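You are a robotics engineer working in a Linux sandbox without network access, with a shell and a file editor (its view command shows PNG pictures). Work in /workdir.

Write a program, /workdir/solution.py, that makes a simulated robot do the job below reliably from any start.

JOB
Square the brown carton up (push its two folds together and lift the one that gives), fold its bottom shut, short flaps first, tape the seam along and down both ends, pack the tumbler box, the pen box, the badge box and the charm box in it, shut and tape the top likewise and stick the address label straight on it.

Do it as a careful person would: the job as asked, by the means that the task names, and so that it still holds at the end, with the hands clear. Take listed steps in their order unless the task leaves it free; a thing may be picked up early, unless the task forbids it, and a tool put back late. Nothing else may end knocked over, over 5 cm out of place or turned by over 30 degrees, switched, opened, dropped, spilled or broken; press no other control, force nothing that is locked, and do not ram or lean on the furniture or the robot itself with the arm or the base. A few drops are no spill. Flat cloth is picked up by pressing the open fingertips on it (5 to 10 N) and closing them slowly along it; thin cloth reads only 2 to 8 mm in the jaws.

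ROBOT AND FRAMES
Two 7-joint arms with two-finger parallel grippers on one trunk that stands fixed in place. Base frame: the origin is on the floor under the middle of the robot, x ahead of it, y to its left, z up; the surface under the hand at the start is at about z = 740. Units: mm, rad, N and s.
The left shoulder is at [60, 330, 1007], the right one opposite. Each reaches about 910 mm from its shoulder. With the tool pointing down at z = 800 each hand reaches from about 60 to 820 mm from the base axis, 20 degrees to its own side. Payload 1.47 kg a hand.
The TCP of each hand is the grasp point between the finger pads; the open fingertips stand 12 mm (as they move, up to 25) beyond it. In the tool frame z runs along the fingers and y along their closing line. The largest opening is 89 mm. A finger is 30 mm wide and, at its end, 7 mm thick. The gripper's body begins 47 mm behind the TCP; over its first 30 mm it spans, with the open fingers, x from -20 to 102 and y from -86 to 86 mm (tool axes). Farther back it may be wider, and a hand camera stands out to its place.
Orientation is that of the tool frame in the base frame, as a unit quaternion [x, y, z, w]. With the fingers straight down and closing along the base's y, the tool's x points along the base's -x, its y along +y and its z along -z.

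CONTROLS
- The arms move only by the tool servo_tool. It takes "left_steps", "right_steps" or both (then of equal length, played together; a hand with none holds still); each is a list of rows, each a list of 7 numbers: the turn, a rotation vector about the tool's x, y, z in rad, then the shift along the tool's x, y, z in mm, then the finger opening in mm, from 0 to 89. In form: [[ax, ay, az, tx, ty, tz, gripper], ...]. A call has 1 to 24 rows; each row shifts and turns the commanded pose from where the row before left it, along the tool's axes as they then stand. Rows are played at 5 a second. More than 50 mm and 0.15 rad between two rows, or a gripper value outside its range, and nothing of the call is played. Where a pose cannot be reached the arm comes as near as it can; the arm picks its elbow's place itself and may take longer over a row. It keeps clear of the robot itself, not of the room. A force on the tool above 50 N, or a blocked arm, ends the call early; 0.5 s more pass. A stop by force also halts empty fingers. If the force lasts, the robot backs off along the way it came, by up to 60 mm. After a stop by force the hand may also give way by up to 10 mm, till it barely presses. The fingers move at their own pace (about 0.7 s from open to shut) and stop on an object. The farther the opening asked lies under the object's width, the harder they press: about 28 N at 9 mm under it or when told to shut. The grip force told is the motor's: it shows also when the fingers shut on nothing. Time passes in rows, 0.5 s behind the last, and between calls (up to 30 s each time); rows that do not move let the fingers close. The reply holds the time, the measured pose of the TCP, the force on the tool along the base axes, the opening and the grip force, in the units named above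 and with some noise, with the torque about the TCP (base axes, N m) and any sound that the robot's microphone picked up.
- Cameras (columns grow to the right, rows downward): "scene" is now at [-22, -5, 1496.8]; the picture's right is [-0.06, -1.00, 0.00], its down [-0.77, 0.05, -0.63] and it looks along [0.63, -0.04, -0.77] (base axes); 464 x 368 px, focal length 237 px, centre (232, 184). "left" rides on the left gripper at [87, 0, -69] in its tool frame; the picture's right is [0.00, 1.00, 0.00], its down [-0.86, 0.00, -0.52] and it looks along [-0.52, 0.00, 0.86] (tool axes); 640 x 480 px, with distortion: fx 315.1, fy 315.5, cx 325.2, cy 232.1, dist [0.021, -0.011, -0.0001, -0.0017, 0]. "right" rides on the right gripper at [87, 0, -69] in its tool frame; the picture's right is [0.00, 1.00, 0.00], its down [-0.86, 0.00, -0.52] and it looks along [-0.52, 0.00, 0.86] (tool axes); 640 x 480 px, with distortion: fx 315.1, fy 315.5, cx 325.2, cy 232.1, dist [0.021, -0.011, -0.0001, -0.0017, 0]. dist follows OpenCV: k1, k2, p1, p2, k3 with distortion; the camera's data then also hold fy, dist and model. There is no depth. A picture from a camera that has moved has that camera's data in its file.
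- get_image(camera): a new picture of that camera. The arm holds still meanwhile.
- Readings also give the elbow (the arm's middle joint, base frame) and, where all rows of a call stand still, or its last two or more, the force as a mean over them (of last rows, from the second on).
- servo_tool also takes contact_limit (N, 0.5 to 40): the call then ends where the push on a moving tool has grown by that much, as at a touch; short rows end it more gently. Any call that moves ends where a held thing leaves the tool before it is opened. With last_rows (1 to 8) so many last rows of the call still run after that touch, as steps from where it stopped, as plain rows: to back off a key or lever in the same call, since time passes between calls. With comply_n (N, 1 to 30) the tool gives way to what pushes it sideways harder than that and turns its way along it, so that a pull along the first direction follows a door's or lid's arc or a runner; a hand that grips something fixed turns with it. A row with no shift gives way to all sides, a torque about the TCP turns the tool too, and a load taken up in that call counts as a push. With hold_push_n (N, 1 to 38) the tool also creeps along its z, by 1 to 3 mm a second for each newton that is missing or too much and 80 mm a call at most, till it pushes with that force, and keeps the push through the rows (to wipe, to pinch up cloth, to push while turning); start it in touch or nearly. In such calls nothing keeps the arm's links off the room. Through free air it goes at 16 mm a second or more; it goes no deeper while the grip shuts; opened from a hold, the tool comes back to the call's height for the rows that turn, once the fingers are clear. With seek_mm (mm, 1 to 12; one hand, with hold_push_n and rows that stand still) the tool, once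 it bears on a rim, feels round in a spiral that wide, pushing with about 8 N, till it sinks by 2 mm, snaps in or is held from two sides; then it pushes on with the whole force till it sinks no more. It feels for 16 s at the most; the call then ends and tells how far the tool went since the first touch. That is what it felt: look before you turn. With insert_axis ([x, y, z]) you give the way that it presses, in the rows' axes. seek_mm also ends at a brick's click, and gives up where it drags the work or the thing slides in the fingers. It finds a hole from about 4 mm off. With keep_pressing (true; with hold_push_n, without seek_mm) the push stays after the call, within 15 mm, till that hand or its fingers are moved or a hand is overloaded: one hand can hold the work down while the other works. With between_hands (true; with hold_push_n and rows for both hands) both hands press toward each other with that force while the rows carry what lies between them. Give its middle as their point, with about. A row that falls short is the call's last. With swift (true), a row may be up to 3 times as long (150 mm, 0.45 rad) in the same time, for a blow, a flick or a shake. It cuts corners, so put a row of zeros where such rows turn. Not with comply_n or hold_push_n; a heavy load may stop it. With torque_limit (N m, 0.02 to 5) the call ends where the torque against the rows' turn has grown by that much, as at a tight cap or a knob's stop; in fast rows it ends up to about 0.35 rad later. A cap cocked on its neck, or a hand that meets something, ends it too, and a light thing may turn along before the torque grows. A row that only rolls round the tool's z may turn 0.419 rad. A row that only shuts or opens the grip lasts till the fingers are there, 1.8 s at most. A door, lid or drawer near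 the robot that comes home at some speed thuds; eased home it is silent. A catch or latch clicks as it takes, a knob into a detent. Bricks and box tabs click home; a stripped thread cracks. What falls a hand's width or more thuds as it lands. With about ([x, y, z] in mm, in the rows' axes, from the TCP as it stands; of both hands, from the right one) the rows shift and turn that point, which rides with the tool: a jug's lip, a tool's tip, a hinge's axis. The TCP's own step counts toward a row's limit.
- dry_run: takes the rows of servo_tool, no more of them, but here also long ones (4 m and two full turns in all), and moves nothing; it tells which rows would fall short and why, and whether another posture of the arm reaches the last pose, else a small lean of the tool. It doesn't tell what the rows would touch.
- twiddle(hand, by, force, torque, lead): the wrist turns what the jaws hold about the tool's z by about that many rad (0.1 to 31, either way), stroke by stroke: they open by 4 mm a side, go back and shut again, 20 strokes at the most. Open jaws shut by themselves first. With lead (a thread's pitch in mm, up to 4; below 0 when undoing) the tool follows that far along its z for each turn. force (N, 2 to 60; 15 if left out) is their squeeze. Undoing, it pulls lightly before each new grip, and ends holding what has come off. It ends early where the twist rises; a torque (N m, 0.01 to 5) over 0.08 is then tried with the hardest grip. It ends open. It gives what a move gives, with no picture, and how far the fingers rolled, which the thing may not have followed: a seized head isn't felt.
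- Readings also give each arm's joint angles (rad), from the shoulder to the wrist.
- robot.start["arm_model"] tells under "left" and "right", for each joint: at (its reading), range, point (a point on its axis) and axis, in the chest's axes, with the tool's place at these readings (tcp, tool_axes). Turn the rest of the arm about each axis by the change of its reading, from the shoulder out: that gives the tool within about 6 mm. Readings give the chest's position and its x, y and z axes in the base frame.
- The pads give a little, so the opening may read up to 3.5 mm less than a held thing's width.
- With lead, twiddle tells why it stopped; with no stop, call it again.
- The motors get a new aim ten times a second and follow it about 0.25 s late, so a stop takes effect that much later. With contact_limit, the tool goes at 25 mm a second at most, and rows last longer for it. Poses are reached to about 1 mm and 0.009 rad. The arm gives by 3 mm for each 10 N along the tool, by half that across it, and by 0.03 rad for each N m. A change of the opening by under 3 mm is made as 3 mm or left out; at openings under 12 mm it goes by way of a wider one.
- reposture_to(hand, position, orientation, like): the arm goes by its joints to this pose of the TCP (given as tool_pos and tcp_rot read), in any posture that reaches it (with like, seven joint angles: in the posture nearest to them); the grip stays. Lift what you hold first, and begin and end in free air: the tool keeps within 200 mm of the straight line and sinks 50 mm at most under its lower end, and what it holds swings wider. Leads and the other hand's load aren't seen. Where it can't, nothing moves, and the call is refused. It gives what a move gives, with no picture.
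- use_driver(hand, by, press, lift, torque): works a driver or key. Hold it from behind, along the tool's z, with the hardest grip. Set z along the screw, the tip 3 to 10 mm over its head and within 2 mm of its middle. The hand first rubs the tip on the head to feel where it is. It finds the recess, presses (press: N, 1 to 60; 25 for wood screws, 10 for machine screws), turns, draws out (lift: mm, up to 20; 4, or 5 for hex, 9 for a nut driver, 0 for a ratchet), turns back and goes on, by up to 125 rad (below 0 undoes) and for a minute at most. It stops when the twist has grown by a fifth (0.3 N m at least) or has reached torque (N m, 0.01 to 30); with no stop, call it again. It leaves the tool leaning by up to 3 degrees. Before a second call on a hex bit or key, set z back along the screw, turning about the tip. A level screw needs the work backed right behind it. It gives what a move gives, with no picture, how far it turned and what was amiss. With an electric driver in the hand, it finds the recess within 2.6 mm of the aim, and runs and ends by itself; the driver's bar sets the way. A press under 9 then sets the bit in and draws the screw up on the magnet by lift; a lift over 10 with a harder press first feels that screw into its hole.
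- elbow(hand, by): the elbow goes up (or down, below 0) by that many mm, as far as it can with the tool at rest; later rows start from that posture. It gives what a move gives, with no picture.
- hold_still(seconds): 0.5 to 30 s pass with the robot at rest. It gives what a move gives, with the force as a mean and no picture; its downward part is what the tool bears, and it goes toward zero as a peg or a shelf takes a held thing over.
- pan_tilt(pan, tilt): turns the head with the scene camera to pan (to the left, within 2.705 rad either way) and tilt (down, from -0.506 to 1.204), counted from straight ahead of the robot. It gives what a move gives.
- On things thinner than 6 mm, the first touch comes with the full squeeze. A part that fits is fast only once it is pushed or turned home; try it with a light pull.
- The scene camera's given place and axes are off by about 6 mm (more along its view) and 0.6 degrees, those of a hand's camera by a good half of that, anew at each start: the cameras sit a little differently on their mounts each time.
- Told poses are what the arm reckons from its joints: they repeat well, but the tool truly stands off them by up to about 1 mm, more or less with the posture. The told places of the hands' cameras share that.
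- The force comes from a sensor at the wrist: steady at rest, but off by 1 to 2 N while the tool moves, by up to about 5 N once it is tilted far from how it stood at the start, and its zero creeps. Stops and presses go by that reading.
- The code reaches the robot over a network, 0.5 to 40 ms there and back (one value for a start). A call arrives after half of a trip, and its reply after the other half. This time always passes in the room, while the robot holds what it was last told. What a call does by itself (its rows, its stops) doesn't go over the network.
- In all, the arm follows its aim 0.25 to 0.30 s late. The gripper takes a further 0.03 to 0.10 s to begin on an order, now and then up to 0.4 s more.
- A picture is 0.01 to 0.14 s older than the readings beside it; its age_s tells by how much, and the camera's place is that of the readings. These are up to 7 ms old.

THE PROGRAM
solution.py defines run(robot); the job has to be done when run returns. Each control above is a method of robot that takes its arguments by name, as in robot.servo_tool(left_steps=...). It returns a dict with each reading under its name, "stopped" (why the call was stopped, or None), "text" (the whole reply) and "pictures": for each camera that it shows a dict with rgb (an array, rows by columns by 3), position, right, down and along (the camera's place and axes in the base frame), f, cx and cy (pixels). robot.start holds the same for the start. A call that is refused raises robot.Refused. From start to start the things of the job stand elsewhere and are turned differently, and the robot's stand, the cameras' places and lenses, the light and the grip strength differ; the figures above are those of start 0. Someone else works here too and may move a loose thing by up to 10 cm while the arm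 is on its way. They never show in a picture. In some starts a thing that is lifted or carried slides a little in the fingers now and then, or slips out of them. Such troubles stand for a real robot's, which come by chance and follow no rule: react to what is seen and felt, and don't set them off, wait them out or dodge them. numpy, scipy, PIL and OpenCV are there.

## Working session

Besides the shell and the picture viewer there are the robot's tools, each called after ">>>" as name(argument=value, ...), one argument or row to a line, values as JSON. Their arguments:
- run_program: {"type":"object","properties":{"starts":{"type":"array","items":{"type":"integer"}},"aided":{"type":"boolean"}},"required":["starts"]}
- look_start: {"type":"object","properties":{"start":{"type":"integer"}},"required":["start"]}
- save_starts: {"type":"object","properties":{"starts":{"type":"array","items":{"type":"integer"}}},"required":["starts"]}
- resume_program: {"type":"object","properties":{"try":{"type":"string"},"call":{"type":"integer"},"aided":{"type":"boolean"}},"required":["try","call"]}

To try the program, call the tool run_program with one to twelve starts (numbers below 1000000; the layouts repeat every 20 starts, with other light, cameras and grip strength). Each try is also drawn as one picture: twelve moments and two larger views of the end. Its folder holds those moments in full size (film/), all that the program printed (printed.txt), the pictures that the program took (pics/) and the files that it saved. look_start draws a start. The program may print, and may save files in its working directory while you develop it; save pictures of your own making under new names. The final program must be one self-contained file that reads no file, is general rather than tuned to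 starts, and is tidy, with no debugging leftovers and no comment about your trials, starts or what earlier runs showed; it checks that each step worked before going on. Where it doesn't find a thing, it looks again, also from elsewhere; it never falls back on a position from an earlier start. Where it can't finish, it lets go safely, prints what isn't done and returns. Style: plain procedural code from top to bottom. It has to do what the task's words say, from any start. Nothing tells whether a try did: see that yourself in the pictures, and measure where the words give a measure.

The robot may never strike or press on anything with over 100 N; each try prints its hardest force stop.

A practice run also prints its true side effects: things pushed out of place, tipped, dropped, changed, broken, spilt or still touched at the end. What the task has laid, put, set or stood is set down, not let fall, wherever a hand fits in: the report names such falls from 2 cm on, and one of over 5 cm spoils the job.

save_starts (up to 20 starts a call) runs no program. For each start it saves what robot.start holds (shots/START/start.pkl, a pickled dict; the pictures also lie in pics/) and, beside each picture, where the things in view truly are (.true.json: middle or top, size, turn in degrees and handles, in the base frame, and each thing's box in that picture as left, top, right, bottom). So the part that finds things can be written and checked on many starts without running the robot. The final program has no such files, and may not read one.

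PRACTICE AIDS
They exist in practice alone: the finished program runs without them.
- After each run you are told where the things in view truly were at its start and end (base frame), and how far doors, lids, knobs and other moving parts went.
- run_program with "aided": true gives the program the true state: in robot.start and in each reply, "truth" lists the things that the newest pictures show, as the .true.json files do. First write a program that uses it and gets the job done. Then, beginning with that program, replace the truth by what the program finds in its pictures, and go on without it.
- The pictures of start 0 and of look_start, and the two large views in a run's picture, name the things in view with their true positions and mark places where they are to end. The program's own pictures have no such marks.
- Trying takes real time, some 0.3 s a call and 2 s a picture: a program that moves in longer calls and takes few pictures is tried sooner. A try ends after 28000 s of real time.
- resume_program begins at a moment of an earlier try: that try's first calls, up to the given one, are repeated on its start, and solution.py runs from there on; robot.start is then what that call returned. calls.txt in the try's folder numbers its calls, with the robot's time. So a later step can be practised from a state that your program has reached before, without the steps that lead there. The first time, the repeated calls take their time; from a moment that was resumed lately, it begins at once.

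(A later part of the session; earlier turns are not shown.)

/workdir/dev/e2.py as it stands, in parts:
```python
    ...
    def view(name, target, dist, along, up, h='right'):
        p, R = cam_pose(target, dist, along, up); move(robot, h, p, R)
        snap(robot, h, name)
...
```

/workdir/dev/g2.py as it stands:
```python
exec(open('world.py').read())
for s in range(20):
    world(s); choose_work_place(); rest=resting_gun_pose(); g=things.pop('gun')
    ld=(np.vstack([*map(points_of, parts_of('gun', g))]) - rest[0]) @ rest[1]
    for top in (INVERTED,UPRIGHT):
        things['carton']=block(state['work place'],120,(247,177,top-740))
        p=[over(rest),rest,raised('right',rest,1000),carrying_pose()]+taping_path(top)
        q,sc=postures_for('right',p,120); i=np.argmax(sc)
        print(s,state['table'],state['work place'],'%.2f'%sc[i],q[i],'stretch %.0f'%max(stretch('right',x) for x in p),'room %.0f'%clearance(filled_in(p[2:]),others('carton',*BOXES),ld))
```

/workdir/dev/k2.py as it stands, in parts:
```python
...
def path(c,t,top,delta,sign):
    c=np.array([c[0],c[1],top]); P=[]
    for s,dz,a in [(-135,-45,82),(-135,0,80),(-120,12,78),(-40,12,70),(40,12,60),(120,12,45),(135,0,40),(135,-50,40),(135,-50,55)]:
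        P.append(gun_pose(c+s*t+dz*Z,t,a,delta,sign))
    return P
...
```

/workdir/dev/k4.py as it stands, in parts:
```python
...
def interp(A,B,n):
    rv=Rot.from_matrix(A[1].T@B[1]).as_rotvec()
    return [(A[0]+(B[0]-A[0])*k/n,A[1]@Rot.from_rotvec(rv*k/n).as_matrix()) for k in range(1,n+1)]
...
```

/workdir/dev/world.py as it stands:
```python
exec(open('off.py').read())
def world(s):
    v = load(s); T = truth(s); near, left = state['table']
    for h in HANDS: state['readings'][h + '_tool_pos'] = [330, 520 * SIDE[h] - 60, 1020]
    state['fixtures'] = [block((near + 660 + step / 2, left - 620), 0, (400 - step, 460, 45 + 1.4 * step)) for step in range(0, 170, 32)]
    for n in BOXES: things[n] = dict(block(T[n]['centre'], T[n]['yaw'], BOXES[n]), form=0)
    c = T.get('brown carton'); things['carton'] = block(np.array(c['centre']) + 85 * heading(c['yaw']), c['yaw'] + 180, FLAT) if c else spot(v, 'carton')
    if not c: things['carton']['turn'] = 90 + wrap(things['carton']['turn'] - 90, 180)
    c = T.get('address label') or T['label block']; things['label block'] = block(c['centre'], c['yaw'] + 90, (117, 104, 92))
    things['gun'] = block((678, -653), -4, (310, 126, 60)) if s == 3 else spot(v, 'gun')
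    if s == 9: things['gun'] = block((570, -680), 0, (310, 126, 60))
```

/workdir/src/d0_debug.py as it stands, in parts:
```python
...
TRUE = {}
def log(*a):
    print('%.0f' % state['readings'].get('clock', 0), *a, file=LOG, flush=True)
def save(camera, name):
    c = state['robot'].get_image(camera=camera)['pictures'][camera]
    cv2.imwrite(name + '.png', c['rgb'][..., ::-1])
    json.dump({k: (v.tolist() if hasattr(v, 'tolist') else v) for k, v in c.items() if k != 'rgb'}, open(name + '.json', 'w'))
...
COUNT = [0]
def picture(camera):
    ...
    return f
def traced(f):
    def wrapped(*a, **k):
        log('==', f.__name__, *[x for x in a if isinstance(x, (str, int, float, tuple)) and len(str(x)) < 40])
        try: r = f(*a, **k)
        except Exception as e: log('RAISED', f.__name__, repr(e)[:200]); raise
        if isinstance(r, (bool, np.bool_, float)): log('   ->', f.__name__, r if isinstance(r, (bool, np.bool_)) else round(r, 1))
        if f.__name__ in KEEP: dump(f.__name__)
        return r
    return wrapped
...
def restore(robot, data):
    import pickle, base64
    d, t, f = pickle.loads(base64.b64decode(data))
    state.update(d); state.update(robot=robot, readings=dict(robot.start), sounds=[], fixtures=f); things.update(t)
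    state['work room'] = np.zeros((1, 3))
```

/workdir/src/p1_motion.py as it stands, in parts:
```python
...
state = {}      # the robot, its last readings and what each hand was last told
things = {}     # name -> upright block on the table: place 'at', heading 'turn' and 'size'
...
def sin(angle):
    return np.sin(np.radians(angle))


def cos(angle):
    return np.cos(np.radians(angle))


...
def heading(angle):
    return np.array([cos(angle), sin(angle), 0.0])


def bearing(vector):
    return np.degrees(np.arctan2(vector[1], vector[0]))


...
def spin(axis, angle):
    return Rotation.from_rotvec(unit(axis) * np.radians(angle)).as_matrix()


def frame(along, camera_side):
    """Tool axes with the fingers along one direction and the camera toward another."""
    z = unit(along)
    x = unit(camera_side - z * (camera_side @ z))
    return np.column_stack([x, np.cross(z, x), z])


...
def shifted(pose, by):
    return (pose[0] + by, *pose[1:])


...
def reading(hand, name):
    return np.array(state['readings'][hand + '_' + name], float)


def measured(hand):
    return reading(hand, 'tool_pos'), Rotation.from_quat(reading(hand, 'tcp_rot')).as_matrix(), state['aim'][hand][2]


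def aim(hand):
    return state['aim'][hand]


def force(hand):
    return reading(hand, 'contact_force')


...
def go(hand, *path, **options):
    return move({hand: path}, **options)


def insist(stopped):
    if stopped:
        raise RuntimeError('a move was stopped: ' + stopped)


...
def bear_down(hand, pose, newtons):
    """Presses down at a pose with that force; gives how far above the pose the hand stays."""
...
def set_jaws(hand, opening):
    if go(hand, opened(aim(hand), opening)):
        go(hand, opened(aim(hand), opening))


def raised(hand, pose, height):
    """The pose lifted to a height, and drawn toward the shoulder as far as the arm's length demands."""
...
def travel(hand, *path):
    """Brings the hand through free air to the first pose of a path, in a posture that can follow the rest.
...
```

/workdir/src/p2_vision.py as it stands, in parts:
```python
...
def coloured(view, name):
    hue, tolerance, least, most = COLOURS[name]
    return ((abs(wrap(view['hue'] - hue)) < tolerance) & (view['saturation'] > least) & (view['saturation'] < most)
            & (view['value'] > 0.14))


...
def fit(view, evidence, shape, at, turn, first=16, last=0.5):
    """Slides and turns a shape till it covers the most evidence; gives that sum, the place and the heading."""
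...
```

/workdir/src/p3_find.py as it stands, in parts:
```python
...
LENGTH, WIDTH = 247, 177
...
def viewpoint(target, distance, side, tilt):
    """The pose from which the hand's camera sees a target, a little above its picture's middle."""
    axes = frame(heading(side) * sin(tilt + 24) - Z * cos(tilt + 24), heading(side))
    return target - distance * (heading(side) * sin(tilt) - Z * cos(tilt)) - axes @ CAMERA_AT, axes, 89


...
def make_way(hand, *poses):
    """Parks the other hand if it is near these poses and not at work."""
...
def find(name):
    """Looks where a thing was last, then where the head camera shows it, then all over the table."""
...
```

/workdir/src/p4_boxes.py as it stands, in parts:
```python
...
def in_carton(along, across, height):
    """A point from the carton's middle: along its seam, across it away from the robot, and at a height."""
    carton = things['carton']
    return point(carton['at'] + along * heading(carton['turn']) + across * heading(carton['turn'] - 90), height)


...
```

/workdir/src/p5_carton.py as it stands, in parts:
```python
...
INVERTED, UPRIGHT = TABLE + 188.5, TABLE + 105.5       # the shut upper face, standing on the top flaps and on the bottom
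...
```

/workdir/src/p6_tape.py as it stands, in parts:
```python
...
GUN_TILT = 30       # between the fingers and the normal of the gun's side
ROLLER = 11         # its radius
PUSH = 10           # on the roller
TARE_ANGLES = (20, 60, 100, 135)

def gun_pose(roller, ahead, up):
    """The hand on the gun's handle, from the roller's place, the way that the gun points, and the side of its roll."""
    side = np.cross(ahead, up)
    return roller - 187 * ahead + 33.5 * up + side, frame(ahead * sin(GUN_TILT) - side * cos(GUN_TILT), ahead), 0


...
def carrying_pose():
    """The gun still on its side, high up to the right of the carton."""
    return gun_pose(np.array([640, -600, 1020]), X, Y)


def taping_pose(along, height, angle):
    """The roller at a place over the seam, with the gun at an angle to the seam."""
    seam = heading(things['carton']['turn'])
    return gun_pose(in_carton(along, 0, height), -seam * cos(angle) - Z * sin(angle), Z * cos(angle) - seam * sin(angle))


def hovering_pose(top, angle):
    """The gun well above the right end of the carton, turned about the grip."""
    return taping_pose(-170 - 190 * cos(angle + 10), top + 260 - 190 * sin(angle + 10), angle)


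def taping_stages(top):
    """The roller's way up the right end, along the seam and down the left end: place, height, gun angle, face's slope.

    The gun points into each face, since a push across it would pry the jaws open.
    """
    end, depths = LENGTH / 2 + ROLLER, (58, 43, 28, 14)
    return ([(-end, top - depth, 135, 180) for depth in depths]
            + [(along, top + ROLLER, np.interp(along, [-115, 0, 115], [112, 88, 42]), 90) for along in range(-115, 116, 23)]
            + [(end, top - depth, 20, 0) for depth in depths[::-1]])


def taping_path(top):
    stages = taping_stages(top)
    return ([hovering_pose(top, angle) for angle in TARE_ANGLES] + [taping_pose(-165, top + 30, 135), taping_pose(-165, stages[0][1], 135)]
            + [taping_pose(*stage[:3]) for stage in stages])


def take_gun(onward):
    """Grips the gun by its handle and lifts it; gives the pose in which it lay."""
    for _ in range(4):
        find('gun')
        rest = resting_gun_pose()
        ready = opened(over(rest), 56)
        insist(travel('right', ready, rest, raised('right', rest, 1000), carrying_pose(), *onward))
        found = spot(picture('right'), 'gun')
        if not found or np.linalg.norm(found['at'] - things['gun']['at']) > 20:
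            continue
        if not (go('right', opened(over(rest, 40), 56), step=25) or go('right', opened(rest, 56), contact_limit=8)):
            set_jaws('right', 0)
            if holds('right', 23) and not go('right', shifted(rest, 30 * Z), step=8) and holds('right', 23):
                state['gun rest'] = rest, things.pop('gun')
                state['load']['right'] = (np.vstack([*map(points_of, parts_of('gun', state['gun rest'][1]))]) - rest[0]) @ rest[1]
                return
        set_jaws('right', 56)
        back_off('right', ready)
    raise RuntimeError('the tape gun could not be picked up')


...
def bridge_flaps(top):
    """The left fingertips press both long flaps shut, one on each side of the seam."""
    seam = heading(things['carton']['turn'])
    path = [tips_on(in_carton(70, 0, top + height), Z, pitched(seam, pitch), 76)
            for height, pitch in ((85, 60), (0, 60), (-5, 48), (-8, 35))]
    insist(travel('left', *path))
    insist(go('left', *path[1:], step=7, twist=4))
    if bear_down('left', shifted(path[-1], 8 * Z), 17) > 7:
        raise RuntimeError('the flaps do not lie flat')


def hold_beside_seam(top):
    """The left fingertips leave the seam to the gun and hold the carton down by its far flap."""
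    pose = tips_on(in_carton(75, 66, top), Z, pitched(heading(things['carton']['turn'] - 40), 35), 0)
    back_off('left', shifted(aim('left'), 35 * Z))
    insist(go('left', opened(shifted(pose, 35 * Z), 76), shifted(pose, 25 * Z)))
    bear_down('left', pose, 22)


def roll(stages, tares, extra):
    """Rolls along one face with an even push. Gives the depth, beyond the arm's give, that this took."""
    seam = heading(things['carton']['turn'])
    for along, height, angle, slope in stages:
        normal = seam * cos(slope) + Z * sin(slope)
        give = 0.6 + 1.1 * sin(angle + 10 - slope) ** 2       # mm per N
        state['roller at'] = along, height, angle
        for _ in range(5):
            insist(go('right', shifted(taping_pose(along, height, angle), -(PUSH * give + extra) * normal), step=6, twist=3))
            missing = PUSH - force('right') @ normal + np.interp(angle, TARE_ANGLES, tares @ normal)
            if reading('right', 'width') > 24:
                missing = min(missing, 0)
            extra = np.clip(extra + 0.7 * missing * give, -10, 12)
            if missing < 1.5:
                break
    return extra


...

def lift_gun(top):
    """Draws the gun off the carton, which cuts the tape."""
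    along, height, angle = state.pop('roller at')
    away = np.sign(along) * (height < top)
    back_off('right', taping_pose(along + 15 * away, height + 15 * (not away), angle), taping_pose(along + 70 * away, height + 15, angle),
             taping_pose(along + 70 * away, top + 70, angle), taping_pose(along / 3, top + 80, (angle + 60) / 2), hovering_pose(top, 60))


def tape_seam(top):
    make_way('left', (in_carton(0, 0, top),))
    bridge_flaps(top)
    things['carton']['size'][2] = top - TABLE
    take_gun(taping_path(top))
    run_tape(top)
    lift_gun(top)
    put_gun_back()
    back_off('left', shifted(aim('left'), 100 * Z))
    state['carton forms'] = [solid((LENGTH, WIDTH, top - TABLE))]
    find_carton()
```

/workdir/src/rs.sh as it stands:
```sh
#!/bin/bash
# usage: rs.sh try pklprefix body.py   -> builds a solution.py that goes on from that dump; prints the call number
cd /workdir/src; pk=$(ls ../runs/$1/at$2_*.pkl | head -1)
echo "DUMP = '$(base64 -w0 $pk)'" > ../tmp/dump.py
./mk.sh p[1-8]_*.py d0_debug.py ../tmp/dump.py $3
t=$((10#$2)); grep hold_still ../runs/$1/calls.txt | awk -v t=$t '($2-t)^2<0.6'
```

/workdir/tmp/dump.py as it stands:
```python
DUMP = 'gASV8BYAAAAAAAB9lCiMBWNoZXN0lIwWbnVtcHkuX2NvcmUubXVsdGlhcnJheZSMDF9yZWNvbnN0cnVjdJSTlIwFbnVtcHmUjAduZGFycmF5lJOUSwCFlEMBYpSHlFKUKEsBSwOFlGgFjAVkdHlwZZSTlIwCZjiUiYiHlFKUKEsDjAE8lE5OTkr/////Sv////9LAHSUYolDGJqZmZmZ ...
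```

```bash
cd /workdir/src; python3 - <<'E'
s=open('p6_tape.py').read()
s=s.replace('''    side = np.cross(ahead, up)
    return roller - 187 * ahead + 33.5 * up + side, frame(ahead * sin(GUN_TILT) - side * cos(GUN_TILT), ahead), 0
''','''    side, (slide, droop) = np.cross(ahead, up), state['gun slip']
    tilt = GUN_TILT + droop
    return roller - (187 + slide) * ahead + 33.5 * up + side, frame(ahead * sin(tilt) - side * cos(tilt), ahead), 0


def hub_in_hand():
    """Distance and direction of the roll's hub from the grip, in the plane in which the gun can slip between the pads."""
    view, (place, axes, _) = picture('right'), measured('right')
    plane = axes @ spin(Y, -GUN_TILT) @ spin(X, 90)
    view.update(place=(view['place'] - place) @ plane, matrix=view['matrix'] @ plane)
    hub = np.array([[35 * cos(angle), 0, 29 + 35 * sin(angle)] for angle in range(0, 360, 10)])
    evidence = cv2.GaussianBlur(2 * coloured(view, 'gun').astype(np.float32) - 1, (0, 0), 2)
    _, at, _ = fit(view, evidence, [(hub, 1)], np.array([79, -25.5, 0]), 0, first=8, last=0.25)
    return np.array([np.linalg.norm(at), bearing(at)])
''')
a=s.index('def taping_stages'); b=s.index('def take_gun')
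s=s[:a]+'''def taping_stages(top):
    """The roller's way up the right end, along the seam and down the left end: place, height, gun angle, face's slope.

    The gun points into each face, since a push across it would pry the jaws open.
    """
    end = LENGTH / 2 + ROLLER
    return ([(-end, top - depth, 143, 180) for depth in (48, 34, 20, 8)]
            + [(along, top + ROLLER, np.interp(along, [-120, 0, 120], [108, 88, 50]), 90) for along in range(-120, 121, 24)]
            + [(end, top - depth, 12, 0) for depth in (6, 20, 34, 48)])


def approach_path(top):
    along, height, angle, _ = taping_stages(top)[0]
    return [hovering_pose(top, angle), taping_pose(along - 30, top + 30, angle), taping_pose(along - 30, height, angle)]


def taping_path(top):
    return ([hovering_pose(top, angle) for angle in TARE_ANGLES] + approach_path(top)
            + [taping_pose(*stage[:3]) for stage in taping_stages(top)])


'''+s[b:]
s=s.replace("TARE_ANGLES = (20, 60, 100, 135)","TARE_ANGLES = (15, 60, 100, 143)")
s=s.replace("""            set_jaws('right', 0)
            if holds""","""            set_jaws('right', 0)
            state['hub'] = hub_in_hand()
            if holds""")
s=s.replace('''    for _ in range(4):
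        find('gun')''','''    for _ in range(4):
        find('gun')''')
a=s.index('def roll('); b=s.index('def lift_gun')
s=s[:a]+'''def push_on(normal, angle):
    return force('right') @ normal - np.interp(angle, TARE_ANGLES, state['tares'] @ normal)


def roll(stages, extra):
    """Rolls along one face with an even push. Gives the depth, beyond the arm's give, that this took."""
    seam = heading(things['carton']['turn'])
    for along, height, angle, slope in stages:
        normal = seam * cos(slope) + Z * sin(slope)
        give = 0.7 + 1.1 * sin(angle + 10 - slope) ** 2       # mm per N
        state['roller at'] = along, height, angle
        for _ in range(5):
            insist(go('right', shifted(taping_pose(along, height, angle), -(PUSH * give + extra) * normal), step=6, twist=3))
            missing = PUSH - push_on(normal, angle)
            if reading('right', 'width') > 23.5:
                missing = min(missing, 0)
            extra = np.clip(extra + 0.7 * missing * give, -10, 10)
            if missing < 1.5:
                break
    return extra


def round_corner(along, height, angle):
    """Carries the last push on toward an edge, so that the roller goes over it by itself."""
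    pressed = aim('right')[0] - taping_pose(*state['roller at'])[0]
    state['roller at'] = along, height, angle
    insist(go('right', shifted(taping_pose(along, height, angle), pressed), step=4, twist=3))


def run_tape(top):
    insist(go('right', raised('right', aim('right'), 1000), carrying_pose(), step=30) or travel('right', *taping_path(top)))
    tares = []
    for angle in TARE_ANGLES:       # the force's zero changes with the hand's tilt
        insist(go('right', hovering_pose(top, angle)))
        wait(0.5)
        tares.append(force('right'))
    state.update({'tares': np.array(tares), 'gun slip': hub_in_hand() - state['hub']})
    stages = taping_stages(top)
    insist(go('right', *approach_path(top), step=25))
    roll(stages[:4], -8)
    for height in range(2, 30, 5):
        round_corner(stages[0][0], top + height, 135)
        if push_on(-heading(things['carton']['turn']), 135) < 4:
            break
    extra = roll(stages[4:10], 1)
    hold_beside_seam(top)
    roll(stages[10:-4], extra)
    round_corner(LENGTH / 2 + 6, top + ROLLER, 32)
    roll(stages[-4:], 2)


'''+s[b:]
s=s.replace("""def tape_seam(top):
""","""def tape_seam(top):
    state['gun slip'] = 0, 0
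""")
s=s.replace("if bear_down('left', shifted(path[-1], 8 * Z), 17) > 7:","if bear_down('left', shifted(path[-1], 8 * Z), 23) > 7:")
open('p6_tape.py','w').write(s)
d=open('d0_debug.py').read()
d=d.replace("def traced(f):","""_hub = hub_in_hand
def hub_in_hand():
    r = _hub(); t = TRUE.get('blue tape gun'); s = ''
    if t:
        place, axes, _ = measured('right'); plane = axes @ spin(Y, -GUN_TILT) @ spin(X, 90)
        s = 'true centre %s handle %s' % ((t['centre'] - place) @ plane, (np.array(t['handles'][0]) - place) @ plane)
    log('HUB v%02d' % COUNT[0], r, s); return r
def traced(f):""")
open('d0_debug.py','w').write(d)
E
python3 - <<'E'
import numpy as np
from scipy.spatial.transform import Rotation as R
print((R.from_rotvec([0,-np.radians(30),0]).as_matrix()@R.from_rotvec([np.pi/2,0,0]).as_matrix()).round(2))
E
cat > ../dev/r1.py <<'E'
_wait, _roll = wait, roll
def wait(s):
    _wait(s)
    if 'gun rest' in state: hub_in_hand()
def roll(*a):
    r = _roll(*a); hub_in_hand(); return r
def run(robot):
    restore(robot, DUMP)
    top = INVERTED if things['carton']['size'][2] > 200 else UPRIGHT
    try:
        tape_seam(top)
    except RuntimeError as e: print(e)
    for a, n in ((-1, 'endR'), (1, 'endL')):
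        hand = 'right' if a < 0 else 'left'
        pose = viewpoint(in_carton(123 * a, 0, top - 30), 260, things['carton']['turn'] + 90 + 90 * a - 25 * a * -1, 55)
        make_way(hand, pose); travel(hand, pose); save(hand, n)
E
./rs.sh 032_start3 0338 ../dev/r1.py; cd ../dev; sed -i "s/choose_work_place(); rest/choose_work_place(); state['gun slip']=0,0; rest/; s/in range(20)/in (0,2,11,13,19)/" g2.py; python3 g2.py; sed -i "s/^        p=\[over(rest)/        state['gun slip']=0,12; p=[over(rest)/" g2.py; python3 g2.py
```

```text
[[ 0.87 -0.5  -0.  ]
 [ 0.    0.   -1.  ]
 [ 0.5   0.87  0.  ]]
undefined Spy line 1579
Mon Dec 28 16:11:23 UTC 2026
136 338.0 s hold_still
0 (np.float64(244.0), np.float64(372.0)) [ 500. -230.  740.] 0.18 [ 0.5 -0.7 -1.5  2.6 -0.4  0.5 -0.9] stretch 616 room 57
0 (np.float64(244.0), np.float64(372.0)) [ 500. -230.  740.] 0.26 [-0.5 -0.1 -0.4  2.6  0.8  0.6 -1.8] stretch 608 room 22
2 (np.float64(200.0), np.float64(424.0)) [ 480. -230.  740.] 0.18 [ 0.6 -0.4 -1.2  2.8 -0.3  0.1 -0.3] stretch 601 room 51
2 (np.float64(200.0), np.float64(424.0)) [ 480. -230.  740.] 0.08 [ 0.6 -0.4 -1.3  2.7 -0.5  0.1 -0.2] stretch 593 room 26
11 (np.float64(200.0), np.float64(384.0)) [ 470. -230.  740.] 0.17 [ 0.3 -0.7 -1.4  2.6 -0.5  0.5 -0.9] stretch 594 room 48
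11 (np.float64(200.0), np.float64(384.0)) [ 470. -230.  740.] 0.26 [ 0.4 -1.2 -1.5  2.6 -1.1  0.8 -0.5] stretch 585 room 15
13 (np.float64(240.0), np.float64(320.0)) [ 500. -230.  740.] 0.19 [-0.8  0.2 -0.   2.2  0.9  0.5 -1.5] stretch 616 room 54
13 (np.float64(240.0), np.float64(320.0)) [ 500. -230.  740.] 0.39 [-1.1  0.2  0.3  2.2  0.7  0.5 -1.5] stretch 608 room 7
19 (np.float64(388.0), np.float64(376.0)) [ 520. -220.  740.] 0.21 [-0.7  0.8  0.1  1.3  0.6  1.  -1.6] stretch 666 room 138
19 (np.float64(388.0), np.float64(376.0)) [ 520. -220.  740.] 0.41 [-1.1  0.8  0.5  1.3  0.2  0.9 -1.4] stretch 666 room 130
0 (np.float64(244.0), np.float64(372.0)) [ 500. -230.  740.] 0.11 [ 0.5 -1.1 -1.5  2.5 -1.   0.7 -0.5] stretch 662 room 72
0 (np.float64(244.0), np.float64(372.0)) [ 500. -230.  740.] 0.03 [ 1.3  0.2 -2.2  2.5  1.   0.7 -1.9] stretch 650 room 32
2 (np.float64(200.0), np.float64(424.0)) [ 480. -230.  740.] 0.13 [ 0.7 -0.5 -1.4  2.7 -0.8  0.2  0. ] stretch 647 room 68
2 (np.float64(200.0), np.float64(424.0)) [ 480. -230.  740.] 0.00 [ 1.3  0.6 -1.8  2.6  1.5  0.8 -1.6] stretch 635 room 46
11 (np.float64(200.0), np.float64(384.0)) [ 470. -230.  740.] 0.13 [ 0.4 -1.  -1.5  2.6 -0.9  0.7 -0.6] stretch 639 room 64
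11 (np.float64(200.0), np.float64(384.0)) [ 470. -230.  740.] -0.07 [ 1.1  0.3 -2.2  2.6  1.1  0.8 -2. ] stretch 627 room 27
13 (np.float64(240.0), np.float64(320.0)) [ 500. -230.  740.] 0.15 [ 1.  -0.9 -1.8  2.2 -0.9  0.6 -0.3] stretch 663 room 62
13 (np.float64(240.0), np.float64(320.0)) [ 500. -230.  740.] 0.03 [ 0.2  0.4 -1.1  2.2  1.2  0.8 -1.8] stretch 650 room 15
19 (np.float64(388.0), np.float64(376.0)) [ 520. -220.  740.] 0.09 [ 1.7 -1.3 -1.7  1.3 -0.9  1.1 -0.9] stretch 672 room 138
19 (np.float64(388.0), np.float64(376.0)) [ 520. -220.  740.] 0.04 [-0.2  1.  -0.9  1.3  1.3  1.4 -1.9] stretch 666 room 137
```

```bash
cd /workdir; ls; ls src dev; wc -l src/*.py; cat src/p1_motion.py
```

```text
__pycache__
dev
pics
runs
shots
solution.py
src
start0
tmp
dev:
base0.py
chk.sh
cs.py
e1.py
e10.py
e11.py
e12.py
e13.py
e14.py
e15.py
e16.py
e17.py
e18.py
e19.py
e2.py
e20.py
e21.py
e22.py
e23.py
e24.py
e3.py
e4.py
e5.py
e6.py
e7.py
e8.py
e9.py
g1.py
g2.py
geo.py
k1.py
k2.py
k3.py
k4.py
k5.py
k6.py
k7.py
k8.py
k9.py
kin.py
kin2.py
lay.py
lib.py
maps.py
mont.py
off.py
r1.py
r2.py
t.py
v1.py
v2.py
w1.py
w2.py
w3.py
w4.py
w5.py
world.py

src:
d0_debug.py
mk.sh
p1_motion.py
p2_vision.py
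p3_find.py
p4_boxes.py
p5_carton.py
p6_tape.py
p7_label.py
p8_run.py
rs.sh
t1.py
undefined.py
   76 src/d0_debug.py
  415 src/p1_motion.py
  143 src/p2_vision.py
  146 src/p3_find.py
  234 src/p4_boxes.py
  312 src/p5_carton.py
  193 src/p6_tape.py
   60 src/p7_label.py
   38 src/p8_run.py
   32 src/t1.py
   24 src/undefined.py
 1673 total
"""Makes up the order carton, packs it, tapes it and labels it.

Units are mm, N, s and degrees (joints in rad). A pose is (place of the TCP, tool axes, finger opening).
A step that cannot be finished raises RuntimeError with the reason.
"""
import itertools

import cv2
import numpy as np
from scipy.spatial.transform import Rotation

X, Y, Z = np.eye(3)
HANDS = ('left', 'right')
SIDE = {'left': 1, 'right': -1}
TABLE = 740
EASY_POSTURE = np.array([0.6, -0.3, -0.4, 2.0, -0.2, 1.3, 0.0])
PARTS = {'gun': [((-88, -16), (135, 24, 48)), ((35, 10), (100, 100, 60)), ((110, -35), (100, 50, 60))],
         'label block': [((0, 0), (58, 96, 90)), ((0, 0), (117, 78, 92)), ((0, 0), (76, 116, 12))]}

state = {}      # the robot, its last readings and what each hand was last told
things = {}     # name -> upright block on the table: place 'at', heading 'turn' and 'size'


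# ---------------------------------------------------------------- geometry

def sin(angle):
    return np.sin(np.radians(angle))


def cos(angle):
    return np.cos(np.radians(angle))


def unit(vector):
    return np.asarray(vector, float) / np.linalg.norm(vector)


def heading(angle):
    return np.array([cos(angle), sin(angle), 0.0])


def bearing(vector):
    return np.degrees(np.arctan2(vector[1], vector[0]))


def wrap(angle, period=360):
    return (angle + period / 2) % period - period / 2


def spin(axis, angle):
    return Rotation.from_rotvec(unit(axis) * np.radians(angle)).as_matrix()


def frame(along, camera_side):
    """Tool axes with the fingers along one direction and the camera toward another."""
    z = unit(along)
    x = unit(camera_side - z * (camera_side @ z))
    return np.column_stack([x, np.cross(z, x), z])


def point(place, height):
    return np.array([place[0], place[1], height], float)


def block(place, turn, size):
    return {'at': point(place, TABLE), 'turn': turn, 'size': np.array(size, float)}


def finger_length(opening):
    """How far the fingertips stand beyond the TCP."""
    return np.interp(opening, [0, 30, 45, 60, 75, 89], [25, 24.3, 23, 21, 17.5, 12])


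def tips_at(place, axes, opening):
    return place - finger_length(opening) * axes[:, 2], axes, opening


def tips_on(place, normal, axes, opening):
    """The pose in which the fingertips, their middle over a place, just touch a face with that normal."""
    stand_off = 15 * abs(normal @ axes[:, 0]) + (7 + opening / 2) * abs(normal @ axes[:, 1])
    return tips_at(place + stand_off * normal, axes, opening)


def shifted(pose, by):
    return (pose[0] + by, *pose[1:])


def opened(pose, opening):
    return pose[0], pose[1], opening


def between(start, goal, count):
    turn = Rotation.from_matrix(start[1].T @ goal[1]).as_rotvec()
    return [(start[0] + (goal[0] - start[0]) * k / count,
             start[1] @ Rotation.from_rotvec(turn * k / count).as_matrix(), goal[2]) for k in range(1, count + 1)]


def apart(one, other):
    """Distance and angle between two poses."""
    return np.linalg.norm(one[0] - other[0]), np.degrees(Rotation.from_matrix(one[1].T @ other[1]).magnitude())


def rows_needed(start, goal, step, twist):
    distance, angle = apart(start, goal)
    return int(max(distance / step, angle / twist)) + 1


def filled_in(path):
    poses = [path[0]]
    for start, goal in zip(path, path[1:]):
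        poses += between(start, goal, rows_needed(start, goal, 40, 8))
    return poses


# ---------------------------------------------------------------- room to move

def hand_points(opening, load=()):
    """Points on the skin of the hand and of what it carries, in tool axes."""
    tip, half = finger_length(opening), opening / 2
    parts = [((-15, 15), (half, half + 8), (tip - 22, tip)), ((-15, 15), (half, half + 16), (tip - 42, tip - 22)),
             ((-15, 15), (0, half + 42), (-47, -33)), ((-30, 30), (0, 52), (-150, -47)),
             ((30, 105), (0, 16), (-95, -62)), ((-58, -30), (0, 25), (-115, -80)), ((-40, 40), (0, 40), (-285, -150))]
    points = []
    for part in parts:
        ticks = [np.linspace(low, high, int((high - low) / 28) + 2) for low, high in part]
        points.append(np.stack(np.meshgrid(*ticks), -1).reshape(-1, 3))
    points = np.vstack(points)
    return np.vstack([points, points * [1, -1, 1], np.reshape(load, (-1, 3))])


def gaps(points, blocks):
    """The distance of each point from the nearest block, below 0 inside."""
    nearest = np.full(points.shape[:-1], 999.0)
    for thing in blocks:
        along, offset = heading(thing['turn']), points - thing['at']
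        outside = np.stack([abs(offset @ along) - thing['size'][0] / 2,
                            abs(offset @ np.cross(Z, along)) - thing['size'][1] / 2, offset[..., 2] - thing['size'][2]])
        nearest = np.minimum(nearest, np.linalg.norm(np.maximum(outside, 0), axis=0) + np.minimum(outside.max(0), 0))
    return nearest


def parts_of(name, thing):
    return [block(thing['at'] + spin(Z, thing['turn']) @ point(middle, 0), thing['turn'], size)
            for middle, size in PARTS.get(name, [((0, 0), thing['size'])])]


def others(*names):
    return state['fixtures'] + [part for name, thing in things.items() if name not in names for part in parts_of(name, thing)]


def swept(poses, load=()):
    return np.vstack([place + hand_points(opening, load) @ axes.T for place, axes, opening in poses])


def points_of(thing):
    """Points all through a block."""
    ticks = [np.linspace(-side / 2, side / 2, int(side / 25) + 2) for side in thing['size']]
    local = np.stack(np.meshgrid(*ticks), -1).reshape(-1, 3) + thing['size'][2] / 2 * Z
    return thing['at'] + local @ spin(Z, thing['turn']).T


def clearance(poses, blocks, load=()):
    return gaps(swept(poses, load), blocks).min()


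# ---------------------------------------------------------------- the arms' joints

def arm_chain(hand, postures):
    """Tool place, tool axes, joint places and joint axes for each row of joint angles."""
    model = state['model'][hand]
    axes, origin = np.tile(np.eye(3), (len(postures), 1, 1)), np.tile(state['chest'], (len(postures), 1))
    places, directions = [], []
    for axis, place, angle in zip(model['axis'], model['point'], (postures - model['at']).T[:, :, None, None]):
        places.append(axes @ place + origin)
        directions.append(axes @ axis)
        skew = np.cross(np.eye(3), unit(axis))
        axes = axes @ (np.eye(3) + np.sin(angle) * skew + (1 - np.cos(angle)) * (skew @ skew))
        origin = places[-1] - axes @ place
    return axes @ model['tcp'] + origin, axes @ model['tool_axes'].T, np.stack(places, 1), np.stack(directions, 1)


def solve_arm(hand, pose, postures, rounds):
    """Draws each posture to the pose by the least change; gives the postures, their misses and joint places."""
    limits = state['model'][hand]['range']
    for _ in range(rounds):
        place, axes, joints, directions = arm_chain(hand, postures)
        error = np.c_[(pose[0] - place) / 300, np.cross(axes, pose[1], axisa=1, axisb=0).sum(1) / 2]
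        jacobian = np.concatenate([np.cross(directions, place[:, None] - joints) / 300, directions], 2)
        normal = jacobian.transpose(0, 2, 1) @ jacobian + 1e-3 * np.eye(6)
        change = (jacobian @ np.linalg.solve(normal, error[..., None]))[..., 0]
        change *= np.minimum(1, 0.4 / (1e-9 + abs(change).max(1)))[:, None]
        postures = np.clip(postures + change, *limits.T)
    place, axes, joints, _ = arm_chain(hand, postures)
    return postures, np.linalg.norm(pose[0] - place, axis=1) + 100 * np.linalg.norm(axes - pose[1], axis=(1, 2)), joints


def ease(hand, postures, path):
    """How well the arm follows a path from each posture: about its least margin to a joint limit, in rad."""
    low, high = state['model'][hand]['range'].T
    score = np.full(len(postures), 0.5)
    for pose in filled_in(path):
        after, miss, joints = solve_arm(hand, pose, postures, 3)
        forearm = np.linspace(joints[:, 3], joints[:, 5], 5)
        score = np.min([score, np.minimum(after - low, high - after).min(1) - np.maximum(0, miss - 2) / 10,
                        0.9 - abs(after - postures).max(1), (joints[:, 3, 2] - 880) / 300,
                        (gaps(forearm, others()).min(0) - 50) / 100], axis=0)
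        postures = after
    return score


def postures_for(hand, path, count=120):
    """Postures at the start of a path, each with its ease."""
    seeds = np.random.default_rng(0).uniform(-1, 1, (count, 7)) * [1.2, 0.8, 1.2, 0.6, 2.8, 1.5, 2.8]
    postures, miss, _ = solve_arm(hand, path[0], EASY_POSTURE + seeds, 30)
    postures = postures[miss < 2]
    return postures, ease(hand, postures, path) if len(postures) else np.zeros(0)


def reachable(hand, path):
    if any(stretch(hand, pose) > 730 for pose in path):
        return False
    return max(postures_for(hand, path, 40)[1], default=0) > 0.15


def shoulder(hand):
    return state['chest'] + state['model'][hand]['point'][0]


def stretch(hand, pose):
    """The distance of the wrist from the shoulder."""
    return np.linalg.norm(pose[0] - 247 * pose[1][:, 2] - shoulder(hand))


# ---------------------------------------------------------------- readings and moves

def note(reply):
    state['readings'].update(reply)
    return reply


def reading(hand, name):
    return np.array(state['readings'][hand + '_' + name], float)


def measured(hand):
    return reading(hand, 'tool_pos'), Rotation.from_quat(reading(hand, 'tcp_rot')).as_matrix(), state['aim'][hand][2]


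def aim(hand):
    return state['aim'][hand]


def force(hand):
    return reading(hand, 'contact_force')


def wait(seconds):
    note(state['robot'].hold_still(seconds=seconds))


def begin(robot):
    state.update(robot=robot, readings=dict(robot.start), chest=np.array(robot.start['chest position'], float),
                 aim={hand: (None, None, 89) for hand in HANDS}, load={hand: () for hand in HANDS}, sounds=[], fixtures=[],
                 camera_error={hand: np.zeros(3) for hand in HANDS},
                 white={camera: white_of(shot) for camera, shot in robot.start['pictures'].items()})
    things.clear()
    state['model'] = {hand: {key: np.array(value, float) for key, value in robot.start['arm_model'][hand].items()}
                      for hand in HANDS}
    state['aim'] = {hand: measured(hand) for hand in HANDS}


def move(paths, step=40, twist=7.5, **limits):
    """Takes one hand or both through their lists of poses. Gives why it was stopped, or None."""
    poses = {hand: [aim(hand)] for hand in paths}
    for goals in zip(*paths.values()):
        count = max(rows_needed(poses[hand][-1], goal, step, twist) for hand, goal in zip(paths, goals))
        for hand, goal in zip(paths, goals):
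            poses[hand] += between(poses[hand][-1], goal, count)
    for first in range(0, min(map(len, poses.values())) - 1, 24):
        rows = {}
        for hand in paths:
            part = poses[hand][first:first + 25]
            rows[hand + '_steps'] = [np.r_[Rotation.from_matrix(a[1].T @ b[1]).as_rotvec(), a[1].T @ (b[0] - a[0]),
                                           b[2]].tolist() for a, b in zip(part, part[1:])]
            state['aim'][hand] = part[-1]
        reply = note(state['robot'].servo_tool(**rows, **limits))
        state['sounds'].append(reply['text'].partition('heard')[2])
        if reply['stopped']:
            state['aim'] = {hand: measured(hand) for hand in HANDS}
            return reply['stopped']
        for hand in paths:
            distance, angle = apart(aim(hand), measured(hand))
            if max(distance, 2 * angle) > 10 + 3 * np.linalg.norm(force(hand)):
                state['aim'][hand] = measured(hand)
                return 'the %s arm fell short' % hand
    return None


def go(hand, *path, **options):
    return move({hand: path}, **options)


def insist(stopped):
    if stopped:
        raise RuntimeError('a move was stopped: ' + stopped)


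def both(pose_of, *stages, **options):
    """Moves both hands through the same stages; pose_of(hand, *stage) is a hand's pose at a stage."""
    return move({hand: [pose_of(hand, *stage) for stage in stages] for hand in HANDS}, **options)


def bear_down(hand, pose, newtons):
    """Presses down at a pose with that force; gives how far above the pose the hand stays."""
    depth = 0
    for _ in range(7):
        go(hand, shifted(pose, -depth * Z), step=8)
        missing = newtons - force(hand)[2]
        if abs(missing) < 2:
            break
        depth += np.clip(0.6 * missing, -7, 7)
    return measured(hand)[0][2] - pose[0][2]


def back_off(hand, *path):
    """A move away from a touch; the first call may end where the touch ends."""
    if go(hand, path[0], step=15):
        go(hand, path[0], step=15)
    return go(hand, *path)


def set_jaws(hand, opening):
    if go(hand, opened(aim(hand), opening)):
        go(hand, opened(aim(hand), opening))


def raised(hand, pose, height):
    """The pose lifted to a height, and drawn toward the shoulder as far as the arm's length demands."""
    pose = shifted(pose, max(0, height - pose[0][2]) * Z)
    for _ in range(40):
        if stretch(hand, pose) > 670:
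            pose = shifted(pose, 10 * unit(point(shoulder(hand) - pose[0] + 247 * pose[1][:, 2], 0)))
    return pose


def way_over(hand, start, goal):
    """The lowest way from one pose to another that keeps the hand and its load off everything."""
    load = state['load'][hand]
    room = min(25, clearance([start, goal], others(), load) - 2)
    way = [start, goal]
    for height in range(880, 1240, 50):
        if clearance(filled_in(way), others(), load) >= room:
            break
        way = [start, raised(hand, start, height), opened(raised(hand, goal, height), goal[2]), goal]
    return way


def swing_room(hand, posture):
    """The hand's least clearance while the joints turn evenly to a posture."""
    places, axes, _, _ = arm_chain(hand, np.linspace(reading(hand, 'joint angles'), posture, 16))
    return clearance([(place, axis, 89) for place, axis in zip(places, axes)], others(), state['load'][hand])


def change_posture(hand, path):
    """High above the table, swings the arm into a posture from which it can follow the path."""
    height = TABLE + max(170, things['carton']['size'][2] if 'carton' in things else 0) + 100
    height = max(height, TABLE + 100 + np.linalg.norm(np.reshape(state['load'][hand], (-1, 3)), axis=1).max(initial=0))
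    if aim(hand)[0][2] < height - 30:
        go(hand, raised(hand, aim(hand), height))
    here = reading(hand, 'joint angles')
    home = (np.array([380, 400 * SIDE[hand], height]), *path[0][1:])
    entries = [raised(hand, path[0], height), raised(hand, home, height)]
    for entry in entries[::-1] if len(state['load'][hand]) else entries:
        way = way_over(hand, entry, path[0])
        postures, scores = postures_for(hand, way + path[1:])
        costs = 0.03 * abs(postures - here).sum(1) + 0.05 * abs(postures - EASY_POSTURE)[:, :4].sum(1) - scores
        for index in [i for i in np.argsort(costs) if scores[i] > 0.05][:25]:
            if swing_room(hand, postures[index]) < 35:
                continue
            try:
                reply = note(state['robot'].reposture_to(hand=hand, position=entry[0].tolist(), like=postures[index].tolist(),
                                                         orientation=Rotation.from_matrix(entry[1]).as_quat().tolist()))
            except state['robot'].Refused:
                continue
            state['aim'][hand] = measured(hand)
            return reply['stopped'] or go(hand, *way)
    raise RuntimeError('the %s arm finds no posture for its next move' % hand)


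def travel(hand, *path):
    """Brings the hand through free air to the first pose of a path, in a posture that can follow the rest.

    Gives why it was stopped, or None.
    """
    path, stopped = list(path), 'short'
    way = way_over(hand, aim(hand), path[0])
    here = reading(hand, 'joint angles')[None]
    if ease(hand, here, way + path[1:])[0] > 0.12:
        stopped = go(hand, *way[1:])
        if not stopped and ease(hand, reading(hand, 'joint angles')[None], path)[0] < 0.08:
            stopped = 'short'
    if stopped and 'short' in stopped:
        stopped = change_posture(hand, path)
    return stopped


def bring_both(pose_of, *stages):
    for hand in HANDS:
        insist(travel(hand, *[pose_of(hand, *stage) for stage in stages]))


def park(hand):
    """Takes the hand to its own side, out of the other's way and out of the head camera's view."""
    place = np.array([330, 520 * SIDE[hand] - 60, 1020.0])
    travel(hand, (place, frame(-Z + 0.4 * X, heading(-60 * SIDE[hand])), aim(hand)[2]))
```

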